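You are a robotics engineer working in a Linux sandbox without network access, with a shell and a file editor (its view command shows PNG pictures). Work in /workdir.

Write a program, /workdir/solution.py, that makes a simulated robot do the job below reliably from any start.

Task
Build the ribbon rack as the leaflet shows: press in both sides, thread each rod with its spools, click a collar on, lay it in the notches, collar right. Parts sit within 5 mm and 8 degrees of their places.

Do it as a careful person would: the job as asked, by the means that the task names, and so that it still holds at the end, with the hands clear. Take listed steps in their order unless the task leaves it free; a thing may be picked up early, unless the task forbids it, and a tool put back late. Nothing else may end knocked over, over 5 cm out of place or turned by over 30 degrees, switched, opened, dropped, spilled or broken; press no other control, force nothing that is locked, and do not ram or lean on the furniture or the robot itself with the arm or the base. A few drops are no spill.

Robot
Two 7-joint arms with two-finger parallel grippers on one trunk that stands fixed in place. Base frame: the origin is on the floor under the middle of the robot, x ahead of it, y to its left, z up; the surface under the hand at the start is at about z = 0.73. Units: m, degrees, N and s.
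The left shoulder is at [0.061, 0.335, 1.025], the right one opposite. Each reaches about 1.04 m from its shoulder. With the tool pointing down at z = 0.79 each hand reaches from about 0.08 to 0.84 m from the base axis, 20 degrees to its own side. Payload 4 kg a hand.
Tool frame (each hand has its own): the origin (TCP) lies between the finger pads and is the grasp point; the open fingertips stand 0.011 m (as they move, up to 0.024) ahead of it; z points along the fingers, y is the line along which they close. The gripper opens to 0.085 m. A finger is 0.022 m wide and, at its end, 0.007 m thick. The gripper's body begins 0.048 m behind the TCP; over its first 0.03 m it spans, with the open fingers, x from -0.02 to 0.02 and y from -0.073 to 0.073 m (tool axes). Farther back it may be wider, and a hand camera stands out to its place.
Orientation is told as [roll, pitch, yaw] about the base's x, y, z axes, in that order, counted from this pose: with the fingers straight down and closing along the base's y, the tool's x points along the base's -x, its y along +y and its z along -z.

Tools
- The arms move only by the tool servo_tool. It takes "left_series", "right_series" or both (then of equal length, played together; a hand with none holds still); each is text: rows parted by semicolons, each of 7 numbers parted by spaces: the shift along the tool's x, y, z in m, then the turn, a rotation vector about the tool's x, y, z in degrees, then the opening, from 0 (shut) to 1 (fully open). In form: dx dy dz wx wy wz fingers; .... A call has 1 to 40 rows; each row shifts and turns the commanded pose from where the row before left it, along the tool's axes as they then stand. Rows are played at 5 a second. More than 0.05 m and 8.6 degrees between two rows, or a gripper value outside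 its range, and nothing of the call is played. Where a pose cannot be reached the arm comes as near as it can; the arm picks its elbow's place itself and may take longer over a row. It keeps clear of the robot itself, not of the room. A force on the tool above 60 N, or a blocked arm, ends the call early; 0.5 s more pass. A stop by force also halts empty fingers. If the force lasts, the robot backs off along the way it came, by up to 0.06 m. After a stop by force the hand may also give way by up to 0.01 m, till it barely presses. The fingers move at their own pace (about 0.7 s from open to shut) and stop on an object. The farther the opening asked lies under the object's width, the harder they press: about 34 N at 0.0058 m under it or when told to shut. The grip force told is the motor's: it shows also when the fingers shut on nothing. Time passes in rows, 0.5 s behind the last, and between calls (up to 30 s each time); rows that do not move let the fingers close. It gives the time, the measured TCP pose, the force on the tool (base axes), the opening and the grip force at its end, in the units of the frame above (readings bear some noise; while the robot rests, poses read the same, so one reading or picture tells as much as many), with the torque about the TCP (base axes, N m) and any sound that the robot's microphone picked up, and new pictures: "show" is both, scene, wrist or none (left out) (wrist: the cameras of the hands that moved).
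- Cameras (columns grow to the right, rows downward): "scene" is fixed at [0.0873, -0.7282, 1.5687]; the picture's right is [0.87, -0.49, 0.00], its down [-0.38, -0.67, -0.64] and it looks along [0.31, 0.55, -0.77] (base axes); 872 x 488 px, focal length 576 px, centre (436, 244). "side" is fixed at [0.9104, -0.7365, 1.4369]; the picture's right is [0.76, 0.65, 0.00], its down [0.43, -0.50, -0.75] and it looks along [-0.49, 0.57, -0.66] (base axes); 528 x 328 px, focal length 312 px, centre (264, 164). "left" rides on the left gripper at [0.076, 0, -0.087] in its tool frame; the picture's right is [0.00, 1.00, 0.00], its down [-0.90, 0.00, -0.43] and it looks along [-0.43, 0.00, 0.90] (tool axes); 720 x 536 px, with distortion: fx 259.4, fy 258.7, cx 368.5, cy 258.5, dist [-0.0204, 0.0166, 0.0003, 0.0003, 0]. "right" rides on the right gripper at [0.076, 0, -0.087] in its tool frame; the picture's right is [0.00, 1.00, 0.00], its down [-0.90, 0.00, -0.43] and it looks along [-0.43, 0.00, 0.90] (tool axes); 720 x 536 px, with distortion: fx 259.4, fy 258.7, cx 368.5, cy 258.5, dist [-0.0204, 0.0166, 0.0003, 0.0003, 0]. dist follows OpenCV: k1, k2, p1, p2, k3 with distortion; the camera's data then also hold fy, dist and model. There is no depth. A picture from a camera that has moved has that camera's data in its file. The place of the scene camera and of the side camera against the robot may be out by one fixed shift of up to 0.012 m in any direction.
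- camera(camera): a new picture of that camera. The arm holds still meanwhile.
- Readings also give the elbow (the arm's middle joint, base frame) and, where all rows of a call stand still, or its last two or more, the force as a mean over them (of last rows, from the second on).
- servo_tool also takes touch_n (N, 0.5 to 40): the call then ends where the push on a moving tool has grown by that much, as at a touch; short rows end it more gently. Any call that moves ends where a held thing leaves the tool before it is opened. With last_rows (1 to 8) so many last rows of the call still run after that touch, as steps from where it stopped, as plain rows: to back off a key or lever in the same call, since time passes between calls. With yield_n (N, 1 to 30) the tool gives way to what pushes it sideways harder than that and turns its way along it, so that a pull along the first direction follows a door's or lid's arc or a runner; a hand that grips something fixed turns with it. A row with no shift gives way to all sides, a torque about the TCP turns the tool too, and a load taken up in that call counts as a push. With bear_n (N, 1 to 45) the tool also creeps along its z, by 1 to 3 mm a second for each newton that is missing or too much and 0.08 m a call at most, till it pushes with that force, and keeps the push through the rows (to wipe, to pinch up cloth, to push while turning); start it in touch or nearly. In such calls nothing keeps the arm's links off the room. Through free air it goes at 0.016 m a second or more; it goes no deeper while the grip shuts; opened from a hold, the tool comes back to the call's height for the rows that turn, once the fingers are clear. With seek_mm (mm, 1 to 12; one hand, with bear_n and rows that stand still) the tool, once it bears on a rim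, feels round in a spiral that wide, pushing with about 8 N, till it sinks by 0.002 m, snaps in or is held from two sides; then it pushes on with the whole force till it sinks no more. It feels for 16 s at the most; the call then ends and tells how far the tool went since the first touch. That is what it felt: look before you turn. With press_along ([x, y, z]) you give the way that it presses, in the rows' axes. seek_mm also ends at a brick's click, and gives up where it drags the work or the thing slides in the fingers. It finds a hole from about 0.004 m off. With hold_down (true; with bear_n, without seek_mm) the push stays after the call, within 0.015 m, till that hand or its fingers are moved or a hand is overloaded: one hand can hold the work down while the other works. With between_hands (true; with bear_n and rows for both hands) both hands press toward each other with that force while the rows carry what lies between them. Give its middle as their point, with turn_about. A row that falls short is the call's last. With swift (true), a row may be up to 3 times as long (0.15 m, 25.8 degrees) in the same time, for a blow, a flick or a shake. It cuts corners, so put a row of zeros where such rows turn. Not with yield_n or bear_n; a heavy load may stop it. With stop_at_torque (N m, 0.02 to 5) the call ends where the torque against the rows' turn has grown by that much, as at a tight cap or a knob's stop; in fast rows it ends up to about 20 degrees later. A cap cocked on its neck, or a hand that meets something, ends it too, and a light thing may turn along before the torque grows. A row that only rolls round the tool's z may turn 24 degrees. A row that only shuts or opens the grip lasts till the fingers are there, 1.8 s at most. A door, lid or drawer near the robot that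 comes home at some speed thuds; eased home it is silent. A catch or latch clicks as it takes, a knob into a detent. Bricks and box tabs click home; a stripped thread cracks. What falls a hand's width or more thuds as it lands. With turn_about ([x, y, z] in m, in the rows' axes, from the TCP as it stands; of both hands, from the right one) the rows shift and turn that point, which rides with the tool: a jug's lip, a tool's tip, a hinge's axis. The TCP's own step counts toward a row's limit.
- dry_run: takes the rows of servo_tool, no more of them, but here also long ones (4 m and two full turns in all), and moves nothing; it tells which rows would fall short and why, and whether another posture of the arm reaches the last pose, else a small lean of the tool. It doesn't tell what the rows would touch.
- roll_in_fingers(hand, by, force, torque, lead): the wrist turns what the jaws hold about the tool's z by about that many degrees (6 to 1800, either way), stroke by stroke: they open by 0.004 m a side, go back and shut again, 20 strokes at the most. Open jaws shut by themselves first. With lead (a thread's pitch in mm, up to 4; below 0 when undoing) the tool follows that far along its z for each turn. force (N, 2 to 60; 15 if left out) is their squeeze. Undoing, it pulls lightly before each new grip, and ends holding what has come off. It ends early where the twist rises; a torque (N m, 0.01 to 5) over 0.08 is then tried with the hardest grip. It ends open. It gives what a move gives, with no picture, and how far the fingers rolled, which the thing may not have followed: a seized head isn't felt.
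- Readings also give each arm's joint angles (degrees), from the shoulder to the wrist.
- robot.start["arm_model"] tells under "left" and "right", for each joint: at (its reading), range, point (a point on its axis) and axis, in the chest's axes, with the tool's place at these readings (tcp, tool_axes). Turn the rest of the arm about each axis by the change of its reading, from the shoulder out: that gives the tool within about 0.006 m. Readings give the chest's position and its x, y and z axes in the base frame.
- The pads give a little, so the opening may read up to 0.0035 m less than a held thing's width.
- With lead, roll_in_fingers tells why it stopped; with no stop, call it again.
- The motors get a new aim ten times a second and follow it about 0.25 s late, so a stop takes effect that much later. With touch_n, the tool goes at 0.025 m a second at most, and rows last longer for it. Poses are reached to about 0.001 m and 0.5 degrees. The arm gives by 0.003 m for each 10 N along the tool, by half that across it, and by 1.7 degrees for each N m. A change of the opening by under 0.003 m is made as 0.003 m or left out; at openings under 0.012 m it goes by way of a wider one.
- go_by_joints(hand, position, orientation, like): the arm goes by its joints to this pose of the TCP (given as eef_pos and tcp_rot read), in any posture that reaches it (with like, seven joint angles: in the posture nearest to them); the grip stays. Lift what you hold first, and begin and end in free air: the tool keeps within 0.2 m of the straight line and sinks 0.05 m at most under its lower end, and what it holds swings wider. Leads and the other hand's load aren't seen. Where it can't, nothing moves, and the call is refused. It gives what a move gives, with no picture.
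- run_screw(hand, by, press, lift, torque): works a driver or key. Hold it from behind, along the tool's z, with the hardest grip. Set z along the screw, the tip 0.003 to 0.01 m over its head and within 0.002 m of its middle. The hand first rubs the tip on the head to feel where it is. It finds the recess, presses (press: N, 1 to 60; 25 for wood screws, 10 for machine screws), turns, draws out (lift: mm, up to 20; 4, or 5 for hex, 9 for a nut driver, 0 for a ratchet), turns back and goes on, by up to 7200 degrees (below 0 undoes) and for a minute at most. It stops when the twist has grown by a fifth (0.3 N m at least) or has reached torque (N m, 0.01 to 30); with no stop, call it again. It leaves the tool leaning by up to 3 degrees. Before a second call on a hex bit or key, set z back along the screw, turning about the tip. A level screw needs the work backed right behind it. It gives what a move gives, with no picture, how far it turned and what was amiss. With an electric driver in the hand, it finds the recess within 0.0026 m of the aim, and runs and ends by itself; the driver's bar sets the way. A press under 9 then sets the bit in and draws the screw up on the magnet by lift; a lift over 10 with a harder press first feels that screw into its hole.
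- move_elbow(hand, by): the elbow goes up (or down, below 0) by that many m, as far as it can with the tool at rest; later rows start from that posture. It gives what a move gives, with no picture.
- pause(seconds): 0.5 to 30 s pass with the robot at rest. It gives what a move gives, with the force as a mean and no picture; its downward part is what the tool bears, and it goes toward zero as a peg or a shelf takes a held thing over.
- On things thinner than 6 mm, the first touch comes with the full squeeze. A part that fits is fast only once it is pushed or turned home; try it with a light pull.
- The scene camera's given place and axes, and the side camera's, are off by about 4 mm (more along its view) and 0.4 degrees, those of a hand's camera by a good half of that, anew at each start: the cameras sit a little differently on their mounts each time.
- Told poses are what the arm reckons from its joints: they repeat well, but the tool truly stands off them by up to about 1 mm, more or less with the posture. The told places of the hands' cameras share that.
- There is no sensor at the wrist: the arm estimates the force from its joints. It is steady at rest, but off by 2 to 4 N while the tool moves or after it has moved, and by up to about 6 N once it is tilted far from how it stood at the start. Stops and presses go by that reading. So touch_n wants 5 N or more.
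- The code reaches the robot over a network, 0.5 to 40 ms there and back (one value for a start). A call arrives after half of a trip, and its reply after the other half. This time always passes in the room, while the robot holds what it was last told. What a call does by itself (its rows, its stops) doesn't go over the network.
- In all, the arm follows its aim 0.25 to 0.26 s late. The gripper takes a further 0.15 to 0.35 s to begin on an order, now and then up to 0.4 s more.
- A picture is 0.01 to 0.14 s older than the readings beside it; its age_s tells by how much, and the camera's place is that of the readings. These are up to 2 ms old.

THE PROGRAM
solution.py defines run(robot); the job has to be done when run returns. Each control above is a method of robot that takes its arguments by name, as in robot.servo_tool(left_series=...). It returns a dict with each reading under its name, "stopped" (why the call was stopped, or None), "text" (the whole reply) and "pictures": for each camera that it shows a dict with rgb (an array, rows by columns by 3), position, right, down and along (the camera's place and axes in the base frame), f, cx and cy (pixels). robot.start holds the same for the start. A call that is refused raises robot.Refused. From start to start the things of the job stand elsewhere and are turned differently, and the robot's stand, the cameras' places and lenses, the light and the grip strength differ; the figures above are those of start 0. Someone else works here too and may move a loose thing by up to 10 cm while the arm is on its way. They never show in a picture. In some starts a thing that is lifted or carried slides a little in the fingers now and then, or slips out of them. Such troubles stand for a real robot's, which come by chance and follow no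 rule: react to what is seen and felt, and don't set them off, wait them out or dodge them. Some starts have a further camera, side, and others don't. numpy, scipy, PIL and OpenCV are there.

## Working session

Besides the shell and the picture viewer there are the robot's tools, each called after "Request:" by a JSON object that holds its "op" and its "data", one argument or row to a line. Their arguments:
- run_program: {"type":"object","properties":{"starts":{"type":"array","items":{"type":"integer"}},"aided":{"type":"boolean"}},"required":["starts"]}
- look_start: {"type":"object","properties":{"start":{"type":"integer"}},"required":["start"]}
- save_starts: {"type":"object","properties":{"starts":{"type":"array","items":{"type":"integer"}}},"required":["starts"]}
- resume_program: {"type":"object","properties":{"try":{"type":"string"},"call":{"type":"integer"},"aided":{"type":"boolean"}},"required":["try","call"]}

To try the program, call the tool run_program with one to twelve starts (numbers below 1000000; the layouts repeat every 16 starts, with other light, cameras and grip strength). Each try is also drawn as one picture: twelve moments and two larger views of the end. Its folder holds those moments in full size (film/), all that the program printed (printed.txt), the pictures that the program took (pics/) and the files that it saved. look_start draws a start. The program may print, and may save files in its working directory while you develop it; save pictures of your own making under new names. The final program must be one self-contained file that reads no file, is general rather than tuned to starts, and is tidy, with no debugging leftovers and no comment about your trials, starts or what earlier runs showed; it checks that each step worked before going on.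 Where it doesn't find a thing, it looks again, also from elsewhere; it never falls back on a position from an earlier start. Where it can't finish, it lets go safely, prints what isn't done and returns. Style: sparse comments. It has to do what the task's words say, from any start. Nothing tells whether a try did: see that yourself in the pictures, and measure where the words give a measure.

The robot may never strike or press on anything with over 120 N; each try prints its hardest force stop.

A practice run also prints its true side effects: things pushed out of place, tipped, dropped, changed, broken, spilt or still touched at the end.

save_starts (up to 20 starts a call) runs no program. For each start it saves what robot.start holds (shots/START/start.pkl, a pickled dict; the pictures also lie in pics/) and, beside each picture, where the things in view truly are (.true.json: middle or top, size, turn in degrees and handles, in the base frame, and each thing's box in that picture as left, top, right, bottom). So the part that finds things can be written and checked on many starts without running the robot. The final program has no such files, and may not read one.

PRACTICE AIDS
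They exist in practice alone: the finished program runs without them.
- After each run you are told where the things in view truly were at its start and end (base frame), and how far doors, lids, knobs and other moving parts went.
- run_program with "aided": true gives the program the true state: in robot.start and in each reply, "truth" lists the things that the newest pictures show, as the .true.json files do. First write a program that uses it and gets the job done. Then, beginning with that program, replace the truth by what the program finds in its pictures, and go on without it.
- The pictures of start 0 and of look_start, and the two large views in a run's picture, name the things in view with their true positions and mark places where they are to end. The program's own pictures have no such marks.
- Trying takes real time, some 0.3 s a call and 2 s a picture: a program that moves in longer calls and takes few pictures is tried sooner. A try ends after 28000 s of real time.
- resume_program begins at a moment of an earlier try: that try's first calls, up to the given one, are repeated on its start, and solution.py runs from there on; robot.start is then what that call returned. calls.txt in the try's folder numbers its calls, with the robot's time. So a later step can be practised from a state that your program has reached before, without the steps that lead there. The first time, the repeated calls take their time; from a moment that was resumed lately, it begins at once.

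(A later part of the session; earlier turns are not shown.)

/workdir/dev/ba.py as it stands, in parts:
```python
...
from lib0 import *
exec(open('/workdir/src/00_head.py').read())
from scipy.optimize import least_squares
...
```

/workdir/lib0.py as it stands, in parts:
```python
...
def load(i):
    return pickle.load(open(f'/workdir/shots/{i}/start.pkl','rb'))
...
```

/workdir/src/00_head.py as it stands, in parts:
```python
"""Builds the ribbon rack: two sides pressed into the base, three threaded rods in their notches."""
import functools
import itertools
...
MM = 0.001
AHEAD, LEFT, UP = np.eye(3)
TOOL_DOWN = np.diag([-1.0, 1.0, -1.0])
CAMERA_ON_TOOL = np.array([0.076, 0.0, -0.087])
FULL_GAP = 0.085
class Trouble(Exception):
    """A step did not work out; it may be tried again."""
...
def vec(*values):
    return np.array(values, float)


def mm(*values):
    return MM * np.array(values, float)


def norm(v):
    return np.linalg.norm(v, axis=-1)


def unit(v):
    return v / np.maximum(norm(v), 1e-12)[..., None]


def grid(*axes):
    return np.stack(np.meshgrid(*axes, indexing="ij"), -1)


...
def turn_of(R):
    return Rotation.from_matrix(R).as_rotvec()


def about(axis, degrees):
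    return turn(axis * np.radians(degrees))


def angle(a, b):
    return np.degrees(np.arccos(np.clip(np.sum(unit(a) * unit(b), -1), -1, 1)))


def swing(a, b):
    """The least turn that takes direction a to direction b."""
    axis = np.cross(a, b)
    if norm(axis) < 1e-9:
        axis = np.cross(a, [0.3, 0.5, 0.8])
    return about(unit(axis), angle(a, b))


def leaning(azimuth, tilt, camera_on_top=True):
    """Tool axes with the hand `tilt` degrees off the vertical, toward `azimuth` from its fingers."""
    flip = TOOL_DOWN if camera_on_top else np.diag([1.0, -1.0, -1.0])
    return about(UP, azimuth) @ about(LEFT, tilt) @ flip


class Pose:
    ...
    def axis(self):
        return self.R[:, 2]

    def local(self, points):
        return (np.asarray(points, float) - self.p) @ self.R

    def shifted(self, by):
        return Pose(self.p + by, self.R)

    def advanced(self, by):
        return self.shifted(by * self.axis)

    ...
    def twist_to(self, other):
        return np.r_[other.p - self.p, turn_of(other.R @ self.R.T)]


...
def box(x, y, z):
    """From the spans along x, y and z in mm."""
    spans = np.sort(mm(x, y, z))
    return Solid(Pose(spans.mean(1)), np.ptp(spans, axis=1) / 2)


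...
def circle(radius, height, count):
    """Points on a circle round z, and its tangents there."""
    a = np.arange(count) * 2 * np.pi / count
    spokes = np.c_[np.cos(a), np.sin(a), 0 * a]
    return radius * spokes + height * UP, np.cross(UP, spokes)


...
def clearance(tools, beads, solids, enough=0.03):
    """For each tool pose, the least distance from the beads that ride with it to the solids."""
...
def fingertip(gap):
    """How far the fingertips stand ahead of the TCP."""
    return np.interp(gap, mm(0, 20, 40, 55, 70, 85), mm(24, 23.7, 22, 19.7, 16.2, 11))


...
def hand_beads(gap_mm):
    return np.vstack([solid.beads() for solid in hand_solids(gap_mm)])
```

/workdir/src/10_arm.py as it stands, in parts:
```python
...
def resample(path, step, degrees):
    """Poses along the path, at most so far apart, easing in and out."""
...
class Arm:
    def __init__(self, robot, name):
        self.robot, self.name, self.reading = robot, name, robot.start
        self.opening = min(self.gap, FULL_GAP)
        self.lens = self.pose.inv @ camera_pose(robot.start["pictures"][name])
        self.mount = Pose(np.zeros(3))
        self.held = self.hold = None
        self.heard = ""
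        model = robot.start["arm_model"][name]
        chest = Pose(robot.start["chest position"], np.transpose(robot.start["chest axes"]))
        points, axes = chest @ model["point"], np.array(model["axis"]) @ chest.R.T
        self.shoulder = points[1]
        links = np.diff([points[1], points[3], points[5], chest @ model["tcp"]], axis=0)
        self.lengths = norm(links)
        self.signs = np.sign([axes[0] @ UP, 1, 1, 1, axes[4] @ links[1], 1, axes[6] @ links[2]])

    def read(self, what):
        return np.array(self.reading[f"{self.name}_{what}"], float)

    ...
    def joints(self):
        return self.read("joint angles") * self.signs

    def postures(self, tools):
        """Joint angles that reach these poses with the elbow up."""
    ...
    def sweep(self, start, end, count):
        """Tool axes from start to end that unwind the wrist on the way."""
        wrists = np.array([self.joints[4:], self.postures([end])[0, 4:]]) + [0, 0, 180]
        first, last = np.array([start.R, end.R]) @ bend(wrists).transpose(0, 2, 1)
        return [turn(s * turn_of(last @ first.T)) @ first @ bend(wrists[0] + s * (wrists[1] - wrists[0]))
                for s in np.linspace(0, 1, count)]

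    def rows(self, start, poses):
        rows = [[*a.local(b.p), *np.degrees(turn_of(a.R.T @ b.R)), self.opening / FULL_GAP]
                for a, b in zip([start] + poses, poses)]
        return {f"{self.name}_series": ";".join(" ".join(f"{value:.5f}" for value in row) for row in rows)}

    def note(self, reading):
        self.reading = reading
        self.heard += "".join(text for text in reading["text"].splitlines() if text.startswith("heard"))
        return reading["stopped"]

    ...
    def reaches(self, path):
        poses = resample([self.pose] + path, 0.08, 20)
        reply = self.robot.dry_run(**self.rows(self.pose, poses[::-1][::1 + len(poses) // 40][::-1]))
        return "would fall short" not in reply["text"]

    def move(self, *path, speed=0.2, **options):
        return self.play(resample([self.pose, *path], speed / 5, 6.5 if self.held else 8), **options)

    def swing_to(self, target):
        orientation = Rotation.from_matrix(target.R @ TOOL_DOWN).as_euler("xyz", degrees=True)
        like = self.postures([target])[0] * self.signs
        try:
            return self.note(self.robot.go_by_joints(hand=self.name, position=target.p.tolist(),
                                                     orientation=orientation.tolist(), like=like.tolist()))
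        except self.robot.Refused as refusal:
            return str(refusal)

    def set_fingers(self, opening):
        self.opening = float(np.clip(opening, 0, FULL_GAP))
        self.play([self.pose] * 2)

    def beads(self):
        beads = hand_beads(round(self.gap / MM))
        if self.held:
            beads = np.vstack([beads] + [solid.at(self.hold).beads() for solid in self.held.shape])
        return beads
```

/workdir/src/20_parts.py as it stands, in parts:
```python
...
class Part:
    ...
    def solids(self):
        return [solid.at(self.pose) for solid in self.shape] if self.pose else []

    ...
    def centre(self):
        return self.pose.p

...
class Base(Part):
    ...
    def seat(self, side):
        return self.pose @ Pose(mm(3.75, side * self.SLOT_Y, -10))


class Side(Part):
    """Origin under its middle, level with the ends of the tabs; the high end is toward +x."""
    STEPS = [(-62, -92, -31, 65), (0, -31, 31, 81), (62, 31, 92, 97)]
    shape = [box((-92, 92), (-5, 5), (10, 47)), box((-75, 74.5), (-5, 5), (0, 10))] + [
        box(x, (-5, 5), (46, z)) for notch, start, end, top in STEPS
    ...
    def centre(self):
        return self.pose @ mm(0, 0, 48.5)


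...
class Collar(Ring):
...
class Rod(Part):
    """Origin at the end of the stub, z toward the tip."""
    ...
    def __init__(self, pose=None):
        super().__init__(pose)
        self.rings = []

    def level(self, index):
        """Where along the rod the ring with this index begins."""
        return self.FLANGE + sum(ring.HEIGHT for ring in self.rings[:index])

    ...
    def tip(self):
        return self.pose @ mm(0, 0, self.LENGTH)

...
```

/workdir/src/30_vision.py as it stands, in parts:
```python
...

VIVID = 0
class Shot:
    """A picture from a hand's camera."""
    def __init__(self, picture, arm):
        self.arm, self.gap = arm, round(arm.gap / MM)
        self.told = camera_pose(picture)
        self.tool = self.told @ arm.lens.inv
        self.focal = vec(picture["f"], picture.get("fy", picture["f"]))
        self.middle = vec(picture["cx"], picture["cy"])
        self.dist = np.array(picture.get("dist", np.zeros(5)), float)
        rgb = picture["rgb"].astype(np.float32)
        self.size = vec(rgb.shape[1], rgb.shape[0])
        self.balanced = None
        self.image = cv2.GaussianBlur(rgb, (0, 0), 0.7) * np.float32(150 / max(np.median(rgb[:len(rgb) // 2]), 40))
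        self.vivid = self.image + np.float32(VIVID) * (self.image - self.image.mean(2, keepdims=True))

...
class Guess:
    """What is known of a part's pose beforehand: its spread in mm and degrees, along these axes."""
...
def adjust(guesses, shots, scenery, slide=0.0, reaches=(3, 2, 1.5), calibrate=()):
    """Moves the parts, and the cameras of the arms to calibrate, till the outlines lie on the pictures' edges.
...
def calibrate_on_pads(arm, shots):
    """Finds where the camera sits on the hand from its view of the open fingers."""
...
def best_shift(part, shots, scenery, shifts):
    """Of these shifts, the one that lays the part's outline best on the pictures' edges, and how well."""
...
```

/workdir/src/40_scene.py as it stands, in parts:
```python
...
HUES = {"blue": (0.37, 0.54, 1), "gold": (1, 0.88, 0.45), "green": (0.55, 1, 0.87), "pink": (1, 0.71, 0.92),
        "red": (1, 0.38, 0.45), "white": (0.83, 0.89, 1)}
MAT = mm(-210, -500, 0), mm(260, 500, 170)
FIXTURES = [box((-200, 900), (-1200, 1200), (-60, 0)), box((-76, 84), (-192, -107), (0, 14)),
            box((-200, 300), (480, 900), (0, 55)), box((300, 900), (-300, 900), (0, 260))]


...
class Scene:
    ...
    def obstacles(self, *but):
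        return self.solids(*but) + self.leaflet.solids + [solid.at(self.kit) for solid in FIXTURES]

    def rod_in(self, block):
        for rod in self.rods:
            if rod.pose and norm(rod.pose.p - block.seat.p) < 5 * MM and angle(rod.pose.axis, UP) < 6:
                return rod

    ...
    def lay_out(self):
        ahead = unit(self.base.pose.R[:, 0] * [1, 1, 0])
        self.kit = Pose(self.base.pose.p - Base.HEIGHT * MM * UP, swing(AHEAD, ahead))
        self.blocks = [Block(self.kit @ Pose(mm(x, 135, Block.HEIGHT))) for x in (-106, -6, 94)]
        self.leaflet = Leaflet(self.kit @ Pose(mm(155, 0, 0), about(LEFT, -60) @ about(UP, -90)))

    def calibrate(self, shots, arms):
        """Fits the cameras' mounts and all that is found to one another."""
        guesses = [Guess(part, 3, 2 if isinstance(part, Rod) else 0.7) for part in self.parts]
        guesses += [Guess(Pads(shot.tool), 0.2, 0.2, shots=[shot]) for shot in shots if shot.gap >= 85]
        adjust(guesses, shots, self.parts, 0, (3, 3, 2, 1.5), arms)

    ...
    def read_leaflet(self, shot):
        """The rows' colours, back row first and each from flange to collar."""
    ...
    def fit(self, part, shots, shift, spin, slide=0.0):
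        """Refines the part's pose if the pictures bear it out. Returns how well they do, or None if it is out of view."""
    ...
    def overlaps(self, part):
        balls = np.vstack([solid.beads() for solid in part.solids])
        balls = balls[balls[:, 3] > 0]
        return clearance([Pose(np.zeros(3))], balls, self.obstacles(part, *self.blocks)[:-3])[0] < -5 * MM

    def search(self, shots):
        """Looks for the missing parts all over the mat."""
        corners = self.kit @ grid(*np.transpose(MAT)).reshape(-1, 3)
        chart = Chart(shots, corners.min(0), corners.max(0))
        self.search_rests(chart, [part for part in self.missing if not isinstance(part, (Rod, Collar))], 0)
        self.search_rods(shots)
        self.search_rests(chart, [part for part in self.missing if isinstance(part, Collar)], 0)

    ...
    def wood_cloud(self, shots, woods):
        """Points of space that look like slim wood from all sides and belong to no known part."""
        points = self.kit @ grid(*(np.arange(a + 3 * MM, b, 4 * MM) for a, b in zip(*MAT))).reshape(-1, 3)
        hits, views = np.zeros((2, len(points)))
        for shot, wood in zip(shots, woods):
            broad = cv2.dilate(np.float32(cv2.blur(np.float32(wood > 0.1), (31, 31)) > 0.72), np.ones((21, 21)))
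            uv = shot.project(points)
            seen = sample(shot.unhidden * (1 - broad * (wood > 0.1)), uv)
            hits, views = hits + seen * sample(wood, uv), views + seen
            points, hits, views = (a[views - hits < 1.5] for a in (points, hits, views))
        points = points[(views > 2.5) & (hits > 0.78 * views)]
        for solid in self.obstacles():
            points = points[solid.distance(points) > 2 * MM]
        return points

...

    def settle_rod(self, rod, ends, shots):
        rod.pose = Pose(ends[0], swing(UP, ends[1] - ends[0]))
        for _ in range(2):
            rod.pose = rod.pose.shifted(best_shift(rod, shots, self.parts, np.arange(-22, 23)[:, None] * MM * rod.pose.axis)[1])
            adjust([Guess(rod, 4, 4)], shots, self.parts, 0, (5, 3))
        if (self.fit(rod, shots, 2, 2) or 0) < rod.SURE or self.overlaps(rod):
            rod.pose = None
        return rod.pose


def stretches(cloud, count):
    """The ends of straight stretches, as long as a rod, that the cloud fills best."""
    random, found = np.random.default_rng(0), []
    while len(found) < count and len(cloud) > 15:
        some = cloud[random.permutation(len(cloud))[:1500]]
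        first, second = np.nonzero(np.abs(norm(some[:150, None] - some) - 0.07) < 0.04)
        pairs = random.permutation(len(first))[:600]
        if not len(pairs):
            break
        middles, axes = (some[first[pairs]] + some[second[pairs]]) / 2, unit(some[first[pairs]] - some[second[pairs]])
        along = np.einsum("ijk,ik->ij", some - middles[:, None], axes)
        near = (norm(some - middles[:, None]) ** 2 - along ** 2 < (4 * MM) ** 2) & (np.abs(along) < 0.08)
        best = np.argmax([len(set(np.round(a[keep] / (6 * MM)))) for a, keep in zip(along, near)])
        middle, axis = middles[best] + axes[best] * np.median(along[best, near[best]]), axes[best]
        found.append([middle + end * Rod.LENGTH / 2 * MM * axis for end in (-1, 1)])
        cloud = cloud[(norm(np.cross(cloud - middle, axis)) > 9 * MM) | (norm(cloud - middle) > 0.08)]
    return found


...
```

```bash
cd /workdir && python3 - <<'E'
p='/workdir/src/30_vision.py'; s=open(p).read()
s=s.replace("VIVID = 0\n","").replace("np.float32(VIVID) *","2.5 *")
open(p,'w').write(s)

p='/workdir/src/40_scene.py'; s=open(p).read()
a=s.index('    def settle_rod'); b=s.index('def stretches')
s=s[:a]+'''    def settle_rod(self, rod, ends, shots):
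        fits = []
        for reach in (0, 22):
            rod.pose = Pose(ends[0], swing(UP, ends[1] - ends[0]))
            adjust([Guess(rod, 4, 4)], shots, self.parts, 0, (5, 3))
            slides = np.arange(-reach, reach + 1)[:, None] * MM * rod.pose.axis
            rod.pose = rod.pose.shifted(best_shift(rod, shots, self.parts, slides)[1])
            fits.append(((self.fit(rod, shots, 3, 3) or 0) * (not self.overlaps(rod)), rod.pose))
        support, pose = max(fits, key=lambda fit: fit[0])
        rod.pose = pose if support >= rod.SURE else None
        return rod.pose


'''+s[b:]
s=s.replace('''FIXTURES = [box((-200, 900), (-1200, 1200), (-60, 0)), box((-76, 84), (-192, -107), (0, 14)),
            box((-200, 300), (480, 900), (0, 55)), box((300, 900), (-300, 900), (0, 260))]
''','''TABLE = box((-200, 900), (-1200, 1200), (-60, 0))
RAILS = box((-76, 84), (-192, -107), (0, 14))
CLUTTER = [box((-200, 300), (485, 900), (0, 50)), box((320, 900), (-300, 900), (0, 260))]
''')
s=s.replace("[solid.at(self.kit) for solid in FIXTURES]","[solid.at(self.kit) for solid in [RAILS] + CLUTTER]")
s=s.replace('''        return clearance([Pose(np.zeros(3))], balls, self.obstacles(part, *self.blocks)[:-3])[0] < -5 * MM
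''','''        solids = self.solids(part, *self.blocks) + self.leaflet.solids + [TABLE.at(self.kit)]
        return clearance([Pose(np.zeros(3))], balls, solids)[0] < -5 * MM
''')
s=s.replace("for solid in self.obstacles():","for solid in self.obstacles() + [TABLE.at(self.kit)]:")
open(p,'w').write(s)

p='/workdir/src/10_arm.py'; s=open(p).read()
a=s.index('    def move(self'); 
s=s[:a]+'''    def move(self, *path, speed=0.2, **options):
        poses = resample([self.pose, *path], speed / 5, 6.5 if self.held else 8)
        return self.play(poses + poses[-1:] * 2, **options)

    def shift(self, by, speed=0.1, **options):
        return self.move(self.pose.shifted(by), speed=speed, **options)

    def swing_to(self, target):
        orientation = Rotation.from_matrix(target.R @ TOOL_DOWN).as_euler("xyz", degrees=True)
        like = self.postures([target])[0] * self.signs
        try:
            return self.note(self.robot.go_by_joints(hand=self.name, position=target.p.tolist(),
                                                     orientation=orientation.tolist(), like=like.tolist()))
        except self.robot.Refused as refusal:
            return str(refusal)

    def set_fingers(self, opening):
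        self.opening = float(np.clip(opening, 0, FULL_GAP))
        self.play([self.pose] * 3)

    def beads(self):
        beads = [hand_beads(round(gap / MM)) for gap in {self.gap, self.gap if self.held else self.opening}]
        return np.vstack(beads + [solid.at(self.hold).beads() for solid in (self.held.shape if self.held else [])])
'''
open(p,'w').write(s)
E
cat > src/50_plan.py <<'E'


# ---------------------------------------------------------------- choosing grasps and ways

Grip = collections.namedtuple("Grip", "cost tool width depths")
Plan = collections.namedtuple("Plan", "cost arm tool width opening")
NO_PLAN = Plan(np.inf, None, None, 0, 0)
PLAY = 4 * MM


def grips(part):
    """Ways to hold the part: the tool in its frame, and how far in mm its axis may lie ahead of the TCP."""
    def grip(cost, height, tilt, camera_on_top, width, depths):
        return Grip(cost, Pose(mm(0, 0, height), leaning(180, tilt, camera_on_top)), width * MM, mm(*depths))

    if isinstance(part, Side):
        return [Grip(0, Pose(mm(22, 0, 76), leaning(180, 0)), 10 * MM, (0, 0))]
    if isinstance(part, Spool):
        return [grip(abs(tilt - 38) / 40, 2, tilt, True, 50, (4, 18)) for tilt in (38, 30, 46, 58, 70)]
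    if isinstance(part, Collar):
        return [grip(abs(tilt - 15) / 40, 1, tilt, True, 30, (8, 22)) for tilt in (15, 5, 25, 35, 50, 65)]
    if part.rings:
        return [grip(abs(tilt - 60) / 30 + on_top / 2, 70, tilt, on_top, 50, (12, 16))
                for tilt in (60, 70, 80) for on_top in (False, True)]
    return [grip(abs(height - 75) / 100 + abs(tilt - 55) / 100 + on_top * 0.3, height, tilt, on_top, 11, (8, 20))
            for height in (55, 75, 100) for tilt in (40, 55, 70) for on_top in (False, True)]


def rolled(part, pose, step):
    """The poses that look the same as this one for the part."""
    if isinstance(part, Side):
        return [pose]
    return [pose @ Pose(np.zeros(3), about(UP, roll)) for roll in range(0, 360, step)]


def lowest(tool, gap):
    tips = grid([-11 * MM, 11 * MM], [-gap / 2 - 7 * MM, gap / 2 + 7 * MM], [fingertip(gap)]).reshape(-1, 3)
    return (tool @ tips)[:, 2].min()


def rate(scene, arm, tools, gaps, obstacles, rise):
    """The cost of working at each tool pose, coming from above; endless where it cannot be done."""
    strain = np.maximum(arm.strain(tools), arm.strain([tool.shifted(rise * UP) for tool in tools]))
    costs = np.where((strain < 0.9) & (np.array([tool.axis[2] for tool in tools]) < -0.1), strain ** 2, np.inf)
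    able = np.flatnonzero(np.isfinite(costs))
    if len(able):
        beads = np.vstack([hand_beads(round(gap / MM)) for gap in gaps])
        poses = [tools[i].shifted(lift * UP) for i in able for lift in (0, rise / 3, rise)]
        room = clearance(poses, beads, obstacles, 14 * MM).reshape(-1, 3).min(1)
        over_table = clearance(poses[::3], beads, [TABLE.at(scene.kit)]) > 0.5 * MM
        costs[able] += np.where(over_table & (room > 0.5 * MM), 2.5 * (1 - room / (14 * MM)) ** 3, np.inf)
    return costs


def plan_release(scene, arm, part, hold, width, goals, step=10):
    """The best (cost, tool pose) to let go of the part at one of the goals, given as (cost, pose)."""
    best = (np.inf, None)
    for cost, goal in goals:
        if cost < best[0]:
            tools = [pose @ hold.inv for pose in rolled(part, goal, step)]
            costs = cost + rate(scene, arm, tools, [width + 2 * PLAY], scene.obstacles(part), 0.05)
            costs += [0.05 * norm(turn_of(tool.R @ arm.pose.R.T)) * bool(arm.held) for tool in tools]
            best = min(best, (costs.min(), tools[costs.argmin()]), key=lambda option: option[0])
    return best


def plan_grasp(scene, arm, part, goals):
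    """The best grasp from which the part can be brought to a goal."""
    ways = [part.pose]
    if isinstance(part, Ring):
        ways = [way for way in (part.pose, part.pose @ Pose(np.zeros(3), about(AHEAD, 180))) if way.axis[2] > -0.5]
    best, obstacles = NO_PLAN, scene.obstacles(part)
    for grip, way, play in itertools.product(sorted(grips(part), key=lambda grip: grip.cost), ways, (2 * PLAY, PLAY)):
        cost, opening = grip.cost + 0.4 * (play == PLAY), grip.width + 2 * play
        if cost >= best.cost:
            continue
        tools = []
        for pose in rolled(part, way, 10):
            tool = pose @ grip.tool
            depth = max(grip.depths[0], (scene.kit.p[2] + 2 * MM - lowest(tool, grip.width)) / max(-tool.axis[2], 0.1))
            if depth <= grip.depths[1] and abs(tool.R[2, 1]) < 0.6:
                tools.append(tool.advanced(-depth))
        if not tools or clearance(tools[:1], hand_beads(round(opening / MM)), part.solids)[0] < 2 * MM:
            continue
        costs = cost + rate(scene, arm, tools, [opening, grip.width], obstacles, 0.06)
        costs += [0.5 * abs(tool.R[2, 1]) for tool in tools]
        if costs.min() < best.cost:
            tool = tools[costs.argmin()]
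            cost = costs.min() + plan_release(scene, arm, part, tool.inv @ way, grip.width, goals)[0]
            best = min(best, Plan(cost, arm, tool, grip.width, opening), key=lambda plan: plan.cost)
    return best


def way_out(arm, obstacles, rise):
    """The lift, straight or a little aslant, that leaves most room for the hand and its load."""
    slants = np.vstack([np.zeros(3), circle(8 * MM, 0, 8)[0]])
    poses = [arm.pose.shifted(slant * min(1, lift / 0.016) + lift * UP) for slant in slants for lift in mm(8, 16, 25, 35, 50)]
    room = clearance(poses, arm.beads(), obstacles, 3 * MM).reshape(len(slants), -1)
    slant = slants[np.argmax(room.min(1) + room.mean(1) - 0.15 * norm(slants))]
    return [arm.pose.shifted(slant + lift * UP) for lift in (0.016, rise)]


def route(arm, goal, obstacles, margin):
    """The way to the goal, as low as the things in between allow."""
    start = arm.pose
    turning = np.abs(arm.postures([goal])[0] - arm.joints)[4:].max()
    count = 3 + int(max(norm(goal.p - start.p) / 0.025, turning / 10))
    path = [Pose(p, R) for p, R in zip(np.linspace(start.p, goal.p, count), arm.sweep(start, goal, count))]
    lifts = np.arange(0, 0.32, 0.015)
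    room = clearance([pose.shifted(lift * UP) for pose in path for lift in lifts], arm.beads(), obstacles, margin)
    blocked = room.reshape(count, -1) < margin
    heights = np.array([pose.p[2] for pose in path]) + (blocked * (lifts + 0.015)).max(1)
    heights = ndimage.maximum_filter1d(heights, 3) if blocked.any() else heights
    heights = np.minimum(np.maximum.accumulate(heights), np.maximum.accumulate(heights[::-1])[::-1])
    return [pose.shifted((height - pose.p[2]) * UP) for pose, height in zip(path, heights)] + [goal]


def viewpoint(arm, eye, target, obstacles):
    """A tool pose that brings the camera to the eye, or near it, looking at the target."""
    options = []
    for pull, aim, roll in itertools.product((0, 0.04, 0.08, 0.14), (-0.18, 0, -0.36), range(0, 360, 15)):
        at = eye + pull * unit((arm.shoulder - eye) * [1, 1, 0])
        R = swing(-UP, target - at) @ about(UP, roll) @ TOOL_DOWN @ swing(vec(aim, 0, 1), UP)
        cost = 8 * pull + abs(aim + 0.18) + 0.1 * norm(turn_of(R @ arm.pose.R.T)) + 0.1 * norm(turn_of(R @ TOOL_DOWN))
        options.append((cost, Pose(at - R @ CAMERA_ON_TOOL, R)))
    costs, tools = zip(*options)
    strain = arm.strain(tools)
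    tight = clearance(tools, hand_beads(85), obstacles) < 0.025
    return tools[np.argmin(costs + strain ** 2 + 10 * (strain > 0.85) + 100 * tight)]
E
cat > src/60_job.py <<'E'


# ---------------------------------------------------------------- the job

VIEWS = {"right": [((-20, -90, 330), (160, -110, 30)), ((70, -260, 330), (-10, -300, 0)), ((-150, -230, 330), (-20, -220, 0)),
                   ((-190, 60, 300), (0, 130, 20)), ((30, -20, 320), (0, 160, 20))],
         "left": [((-170, 220, 310), (0, 200, 20)), ((-40, 390, 320), (0, 330, 0)), ((10, 340, 310), (0, 120, 20)),
                  ((130, 170, 350), (20, 160, 20))]}


class Hands:
    """Looking, travelling, taking and letting go."""

    def __init__(self, robot):
        self.robot, self.scene = robot, Scene()
        self.arms = {name: Arm(robot, name) for name in ("left", "right")}
        self.active = None

    def obstacles(self, *but):
        if not self.scene.kit:
            return [box((200, 1200), (-1000, 1000), (700, 900))]
        return self.scene.obstacles(*but) + [TABLE.at(self.scene.kit)]

    def check(self, arm, stopped):
        """Raises if the load is gone or the move was stopped."""
        if arm.held and arm.gap < arm.width - 6 * MM:
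            part, arm.held = arm.held, None
            part.pose = None
            raise Trouble(f"the {part} slipped out of the fingers")
        if arm.held:
            arm.held.pose = arm.pose @ arm.hold
        if stopped:
            raise Trouble(f"the {arm.name} arm was stopped: {stopped}")

    def park(self, arm):
        self.go(arm, Pose([0.34, np.copysign(0.48, arm.shoulder[1]), 1.04], leaning(180, 5)))

    def travel(self, arm, goal):
        for other in self.arms.values():
            if other is not arm and self.active is not arm:
                self.park(other)
        self.active = arm
        self.go(arm, goal)

    def go(self, arm, goal):
        path = route(arm, goal, self.obstacles(arm.held), 0.018)
        if arm.reaches(path):
            self.check(arm, arm.move(*path))
        else:
            height = max(max(pose.p[2] for pose in path) + 0.06, 1.0)
            self.check(arm, arm.shift((height - arm.pose.p[2]) * UP, speed=0.2))
            self.check(arm, arm.swing_to(goal.shifted((height - goal.p[2]) * UP)))
            self.check(arm, arm.move(goal))
        if norm(arm.pose.p - goal.p) > 0.01:
            raise Trouble(f"the {arm.name} arm fell short")

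    def shoot(self, arm):
        return Shot(self.robot.camera(camera=arm.name)["pictures"][arm.name], arm)

    def view(self, arm, eye, target):
        if not arm.held:
            arm.opening = FULL_GAP
        self.travel(arm, viewpoint(arm, eye, target, self.obstacles(arm.held)))
        return self.shoot(arm)

    def tour(self, names, jitter=0.0):
        random = np.random.default_rng(int(self.arms["right"].reading["time_s"]))
        return [self.view(self.arms[name], self.scene.kit @ mm(*eye) + jitter * random.normal(size=3), self.scene.kit @ mm(*target))
                for name in names for eye, target in VIEWS[name]]

    def plan(self, part, goals):
        plans = [plan_grasp(self.scene, arm, part, goals) for arm in self.arms.values()]
        return min(plans, key=lambda plan: plan.cost + 0.15 * (plan.arm is not self.active))

    def take(self, part, goals, plan=None):
        """Picks the part up, unless a hand holds it already. Returns that hand's arm."""
        for arm in self.arms.values():
            if arm.held is part:
                return arm
        cost, arm, tool, width, opening = plan or self.plan(part, goals)
        if not arm:
            raise Trouble(f"no way to take the {part}")
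        planned = part.pose
        arm.opening = max(opening, 0.05)
        self.travel(arm, tool.shifted(0.06 * UP))
        self.confirm(part, [self.shoot(arm)])
        anchor = planned.local(tool.p)
        tool = tool.shifted((part.pose @ anchor - tool.p) * [1, 1, 0])
        if norm(tool.p - planned @ anchor) > 5 * MM:
            return self.take(part, goals)
        arm.opening = opening
        arm.move(tool.shifted(0.06 * UP))
        stopped = arm.move(tool.shifted(0.03 * UP), speed=0.1) or arm.move(tool, speed=0.025, touch_n=9)
        if not stopped:
            arm.set_fingers(width - 8 * MM if width > 0.04 and isinstance(part, Spool) else 0)
        if stopped or not width - 5 * MM < arm.gap < width + 2 * MM:
            arm.set_fingers(opening)
            arm.shift(0.06 * UP)
            part.pose = None
            raise Trouble(f"the {part} was missed")
        arm.held, arm.width = part, width
        arm.hold = arm.pose.inv @ part.pose
        if isinstance(part, Ring) and arm.hold.axis[2] > 0:
            arm.hold = arm.hold @ Pose(np.zeros(3), about(AHEAD, 180))
        arm.hold.p[1] = 0 if isinstance(part, (Ring, Side)) else arm.hold.p[1]
        rise = 0.06 if isinstance(part, Rod) else 0.04
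        self.check(arm, arm.move(*way_out(arm, self.scene.obstacles(part), rise), speed=0.06))
        return arm

    def confirm(self, part, shots):
        """Measures a part that should be in plain view; forgets its place if it is not there."""
        if (self.scene.fit(part, shots, (3, 3, 0.7), 1, 8 * MM) or 0) < part.SURE:
            part.pose = None
            raise Trouble(f"the {part} is not where it was")

    def measure(self, arm, targets):
        """Finds afresh how the load sits in the fingers, and where its targets stand."""
        shot, part = self.shoot(arm), arm.held
        part.pose = shot.tool @ arm.hold
        guesses = [Guess(part, (4, 0.7, 4), (1, 6, 1), shot.tool.R, shot.tool.advanced(0.01).p)]
        guesses += [Guess(target, (1.5, 1.5, 0.4), 0.7) for target in targets]
        support, count = adjust(guesses, [shot], self.scene.parts, 3 * MM, (5, 3, 2, 1.5))
        arm.hold = shot.tool.inv @ part.pose
        part.pose = arm.pose @ arm.hold
        return support, count

    def aim(self, arm, goal):
        """The nearest tool pose that has the load at the goal."""
        now = arm.pose @ arm.hold
        return Pose(goal.p, goal.R if isinstance(arm.held, Side) else swing(now.axis, goal.axis) @ now.R) @ arm.hold.inv

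    def bring(self, arm, goals, hover, targets):
        """Brings the load over its goal and lines it up. `goals` gives them anew as the targets are measured.
        Returns the tool pose for letting go."""
        part = arm.held
        for _ in range(4):
            tool = plan_release(self.scene, arm, part, arm.hold, arm.width, goals())[1]
            if not tool:
                raise Trouble(f"no way to put the {part} in its place")
            chosen = np.argmin([norm(goal.p - (tool @ arm.hold).p) for _, goal in goals()])
            over = tool.shifted(hover(tool @ arm.hold))
            if norm(arm.pose.twist_to(over) * [1, 1, 1, 0.1, 0.1, 0.1]) > 0.03:
                self.travel(arm, over)
            else:
                self.check(arm, arm.move(over, speed=0.1))
            self.measure(arm, targets)
            better = self.aim(arm, goals()[chosen][1])
            change = tool.twist_to(better)
            if norm(change[:3]) < 4 * MM and np.degrees(norm(change[3:])) < 2.5:
                return better
        raise Trouble(f"the {part} could not be lined up")

    def lower(self, arm, tool, entry):
        """Sinks the load to the tool pose, feeling round if it lands `entry` above it instead of going in.
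        Returns how far above that pose it stopped."""
        for miss in np.vstack([np.zeros(3), circle(1.3 * MM, 0, 6)[0], circle(2.6 * MM, 0, 10)[0]]):
            height = max(arm.pose.p[2] - tool.p[2], entry + 4 * MM)
            self.check(arm, arm.move(*(tool.shifted(miss + lift * UP) for lift in (height, entry + 4 * MM)), speed=0.06))
            if not arm.move(tool.shifted(miss + max(entry - 6 * MM, 0) * UP), speed=0.012, touch_n=6):
                arm.shift((tool.p[2] - arm.pose.p[2]) * UP, speed=0.025, touch_n=8)
            self.check(arm, None)
            if arm.pose.p[2] - tool.p[2] < entry - 4.5 * MM:
                return arm.pose.p[2] - tool.p[2]
            self.check(arm, arm.shift(7 * MM * UP))
        raise Trouble(f"the {arm.held} does not go in")

    def press(self, arm, travel):
        """Pushes straight down till something snaps home, then takes the push off. Returns whether it did."""
        rest, floor = arm.force, arm.pose.p[2] - travel
        arm.heard = ""
        for _ in range(40):
            push = arm.force - rest
            if "snap" in arm.heard or push[2] > 50 or arm.pose.p[2] < floor:
                break
            if arm.shift(0.15 * MM * push * [1, 1, 0] * (norm(push[:2]) > 3) - 2.5 * MM * UP):
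                break
        for _ in range(6):
            push = arm.force - rest
            if push[2] < 4:
                break
            arm.shift(0.45 * MM * push[2] * UP + 0.15 * MM * push * [1, 1, 0])
        return "snap" in arm.heard

    def let_go(self, arm, pose, rise=0.05):
        part, arm.held = arm.held, None
        arm.set_fingers(arm.width + 2 * PLAY)
        part.pose = pose
        self.check(arm, arm.shift(rise * UP))


class Builder(Hands):
    def __init__(self, robot):
        super().__init__(robot)
        self.seated, self.laid = {}, []

    def survey(self):
        scene, right = self.scene, self.arms["right"]
        first = self.view(right, vec(0.55, -0.08, 1.16), vec(0.58, -0.08, 0.75))
        calibrate_on_pads(right, [first])
        scene.anchor([first])
        shots = [first] + self.tour(["right", "left"])
        for arm in self.arms.values():
            calibrate_on_pads(arm, [shot for shot in shots if shot.arm is arm])
        scene.fit(scene.base, shots, 5, 1, 5 * MM)
        scene.calibrate(shots, list(self.arms.values()))
        scene.lay_out()
        scene.read_leaflet(shots[1])
        scene.search(shots)
        scene.calibrate(shots, list(self.arms.values()))

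    def stand_rod(self):
        scene = self.scene
        options = []
        for rod in self.loose_rods:
            for block in scene.blocks:
                column = Rod(block.seat.shifted(0.02 * UP))
                beads = np.vstack([solid.beads() for solid in column.solids])
                if clearance([Pose(np.zeros(3))], beads, scene.solids(rod, block))[0] > 2 * MM:
                    options.append((self.plan(rod, [(0, block.seat)]), rod, block))
        plan, rod, block = min(options, key=lambda o: o[0].cost - 20 * o[1].centre[2] + norm(o[1].pose.p - o[2].pose.p))
        arm = self.take(rod, None, plan)
        tool = self.bring(arm, lambda: [(0, block.seat)], lambda goal: 0.03 * UP, [block])
        self.lower(arm, tool, 18 * MM)
        self.let_go(arm, block.seat)
        self.confirm(rod, [self.shoot(arm)])

    def press_side(self, place):
        scene = self.scene
        side = min((side for side in scene.sides if side not in self.seated.values()), key=lambda side: -side.pose.p[1])
        goals = lambda: [(0, scene.base.seat(place))]
        arm = self.take(side, goals())
        tool = self.bring(arm, goals, lambda goal: mm(0, -22 * place, 24), [scene.base])
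        self.lower(arm, tool, 10 * MM)
        if not self.press(arm, 0.034):
            raise Trouble("the side does not snap in")
        self.seated[place] = side
        self.let_go(arm, scene.base.seat(place))

    def thread(self, rod, colour):
        rings = [ring for ring in self.scene.rings if ring.colour == colour and ring.pose]
        seat = rod.level(len(rod.rings)) + rings[0].HEIGHT / 2
        lifts = (4, 12, 22, 35) if colour in HUES else (3,)
        goals = lambda: [(lift / 25, rod.pose @ Pose(mm(0, 0, seat + lift))) for lift in lifts]
        plan, ring = min(((self.plan(ring, goals()), ring) for ring in rings), key=lambda option: option[0].cost)
        arm = self.take(ring, goals(), plan)
        entry = lambda goal: rod.tip[2] + ring.HEIGHT / 2 * MM - goal.p[2]
        aside = 0 if colour in HUES else 0.02
        tool = self.bring(arm, goals, lambda goal: (entry(goal) + 0.012) * UP, [rod])
        self.lower(arm, tool, entry(tool @ arm.hold))
        self.scene.rings.remove(ring)
        self.let_go(arm, None, rod.tip[2] + 0.035 - arm.pose.p[2])
        rod.rings.append(ring)
        self.confirm(rod, [self.shoot(arm)])

    def click_collar(self, rod):
        arm, gap = self.active, 15 * MM
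        top = rod.pose @ mm(0, 0, rod.level(5))
        tools = [Pose(top + (fingertip(gap) + 6 * MM) * UP, leaning(azimuth, 0)) for azimuth in range(0, 360, 10)]
        costs = rate(self.scene, arm, tools, [gap], self.scene.obstacles(rod), 0.04)
        tool = tools[np.argmin(costs + [0.1 * norm(turn_of(tool.R @ arm.pose.R.T)) for tool in tools])]
        arm.opening = gap
        self.travel(arm, tool.shifted(0.03 * UP))
        self.check(arm, arm.move(tool, speed=0.025, touch_n=8))
        rod.fastened = self.press(arm, 12 * MM)
        self.check(arm, arm.shift(0.04 * UP))
        if not rod.fastened:
            raise Trouble("the collar does not click")

    def lay(self, rod, row):
        scene = self.scene
        goals = lambda: [(0, scene.base.notches(row))]
        arm = self.take(rod, goals())
        tool = self.bring(arm, goals, lambda goal: 0.035 * UP, [scene.base])
        self.lower(arm, tool, 16 * MM)
        self.let_go(arm, scene.base.notches(row))
        self.laid.append(rod)
        self.confirm(rod, [self.shoot(arm)])

    @property
    def loose_rods(self):
        standing = [self.scene.rod_in(block) for block in self.scene.blocks]
        return [rod for rod in self.scene.rods if not rod.rings and rod not in standing]

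    def step(self):
        scene = self.scene
        if not scene.rows:
            return self.survey()
        if scene.missing:
            raise Trouble("not found: " + ", ".join(map(str, scene.missing)))
        if self.loose_rods:
            return self.stand_rod()
        for place in (1, -1):
            if place not in self.seated:
                return self.press_side(place)
        row = len(self.laid)
        rod = min((rod for rod in scene.rods if rod not in self.laid), key=lambda rod: (-len(rod.rings), rod.pose.p[0]))
        if len(rod.rings) < 5:
            return self.thread(rod, (scene.rows[row] + [Collar.colour])[len(rod.rings)])
        return self.lay(rod, row) if rod.fastened else self.click_collar(rod)


def run(robot):
    builder = Builder(robot)
    try:
        while len(builder.laid) < 3:
            builder.step()
        builder.park(builder.active)
    except Trouble as trouble:
        print("Not done:", trouble)
E
python3 - <<'E'
p='/workdir/src/20_parts.py'; s=open(p).read()
s=s.replace('''side * self.SLOT_Y, -10))
''','''side * self.SLOT_Y, -10))

    def notches(self, row):
        """Where a rod lies, collar to the right; row 0 is at the back."""
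        x, _, _, top = Side.STEPS[2 - row]
        return self.seat(0) @ Pose(mm(x, Rod.LENGTH / 2 - 0.5, top - 13.5), about(AHEAD, 90))
''')
s=s.replace("        self.rings = []\n","        self.rings, self.fastened = [], False\n")
open(p,'w').write(s)
p='/workdir/src/00_head.py'; s=open(p).read()
s=s.replace("import functools","import collections\nimport functools")
open(p,'w').write(s)
p='/workdir/src/10_arm.py'; s=open(p).read()
s=s.replace("self.held = self.hold = None","self.held = self.hold = self.width = None")
open(p,'w').write(s)
E
cat > dev/debug.py <<'E'


# ---- development logging
import pickle, time, traceback, copy
np.set_printoptions(precision=1, suppress=True, linewidth=200)
_LOG = open("log.txt", "w")
_B = [None]
_N = [0]
def _now():
    return max(a.reading["time_s"] for a in _B[0].arms.values()) if _B[0] else 0
def LOG(*a):
    print("%6.1f" % _now(), *a, file=_LOG, flush=True)
def _kit(p):
    return (_B[0].scene.kit.local(p) * 1e3) if _B[0].scene.kit else p * 1e3
def _att(t):
    back = -t.axis
    return "az%d tilt%d cam%+.1f" % (np.degrees(np.arctan2(back[1], back[0])) % 360, angle(back, UP), t.R[2, 0])
def _wrap(cls, name):
    def deco(f):
        old = getattr(cls, name)
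        setattr(cls, name, lambda self, *a, **k: f(old, self, *a, **k))
    return deco
@_wrap(Hands, "__init__")
def _(old, self, robot):
    old(self, robot); _B[0] = self
    pickle.dump({k: (v if k != "pictures" else {n: {a: b for a, b in p.items() if a != "rgb"} for n, p in v.items()}) for k, v in robot.start.items()}, open("start.pkl", "wb"))
@_wrap(Hands, "shoot")
def _(old, self, arm):
    p = self.robot.camera(camera=arm.name)["pictures"][arm.name]
    s = Shot(p, arm); s.n = _N[0]; _N[0] += 1
    pickle.dump(dict(hand=arm.name, pic=p, read={k: v for k, v in arm.reading.items() if k not in ("pictures", "truth")},
                     state=pickle.dumps(_plain((self.scene, arm.held, arm.hold, arm.mount, arm.width)))), open("s%03d.pkl" % s.n, "wb"))
    LOG("  shot", s.n, arm.name, "lag %.2f" % (norm(s.tool.p - arm.pose.p) * 1e3), "j", arm.joints.round())
    return s
def _plain(x, memo=None):
    memo = {} if memo is None else memo
    if isinstance(x, (list, tuple)): return [_plain(v, memo) for v in x]
    if isinstance(x, dict): return {k: _plain(v, memo) for k, v in x.items()}
    if isinstance(x, (Part, Pose, Scene)):
        if id(x) not in memo:
            memo[id(x)] = d = {"__class__": type(x).__name__}
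            d.update({k: _plain(v, memo) for k, v in vars(x).items()})
        return memo[id(x)]
    return x
@_wrap(Arm, "note")
def _(old, self, r):
    out = old(self, r)
    h = [t for t in r["text"].splitlines() if t.startswith("heard")]
    if out or h or _VERBOSE[0]: LOG("    ", self.name, _kit(self.pose.p), "F", self.force, "gap %.1f" % (self.gap * 1e3), out or "", *h)
    return out
_VERBOSE = [0]
@_wrap(Arm, "swing_to")
def _(old, self, t):
    LOG("  SWING", self.name, self.joints.round(), self.postures([t])[0].round()); return old(self, t)
@_wrap(Hands, "plan")
def _(old, self, part, goals):
    t = time.time(); p = old(self, part, goals)
    LOG("  plan", part, _kit(part.centre), "%.2f" % p.cost, *((p.arm.name, _att(p.tool), "in part", part.pose.local(p.tool.p) * 1e3, "open %d" % (p.opening * 1e3)) if p.arm else ()), "%.1fs" % (time.time() - t))
    return p
@_wrap(Scene, "fit")
def _(old, self, part, shots, *a, **k):
    p0 = part.centre; r = old(self, part, shots, *a, **k)
    if len(shots) < 3: LOG("  fit", part, r and round(r, 2), "moved", (part.centre - p0) * 1e3, "tilt %.1f" % angle(part.pose.axis, UP))
    return r
@_wrap(Hands, "measure")
def _(old, self, arm, targets, *a):
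    h0, t0 = arm.hold, [getattr(t, "tip", t.centre) for t in targets]
    r = old(self, arm, targets, *a); d = h0.twist_to(arm.hold)
    LOG("  measure", _att(arm.pose), r and (r[0] * 100).round(), r and r[1], "hold", d[:3] * 1e3, np.degrees(d[3:]), "targets", *[(getattr(t, "tip", t.centre) - c) * 1e3 for t, c in zip(targets, t0)], "gap %.1f" % (arm.gap * 1e3))
    return r
for _name in ("lower", "press"):
    @_wrap(Hands, _name)
    def _(old, self, arm, *a, _name=_name, **k):
        _VERBOSE[0] = 1
        try: r = old(self, arm, *a, **k)
        finally: _VERBOSE[0] = 0
        LOG("  " + _name, r); return r
for _name in [n for n, f in vars(Builder).items() if callable(f) and n not in ("__init__", "step")]:
    @_wrap(Builder, _name)
    def _(old, self, *a, _name=_name, **k):
        LOG(_name.upper(), *[x if not isinstance(x, list) else len(x) for x in a])
        try: return old(self, *a, **k)
        except Trouble as e: LOG("TROUBLE", _name, e); raise
_run = run
def run(robot):
    try: _run(robot)
    except Exception: LOG(traceback.format_exc()); print(traceback.format_exc()[-400:])
    LOG("END", [str(p) for p in _B[0].scene.missing], "cpu %.0f" % time.process_time())
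E
cat > mk.sh <<'E'
#!/bin/sh
cd /workdir; if [ "$1" = final ]; then cat src/*.py > solution.py; else cat src/*.py dev/debug.py $@ > solution.py; fi; python3 -m py_compile solution.py && wc -l solution.py
E
chmod +x mk.sh; ./mk.sh
```

```text
1575 solution.py
```

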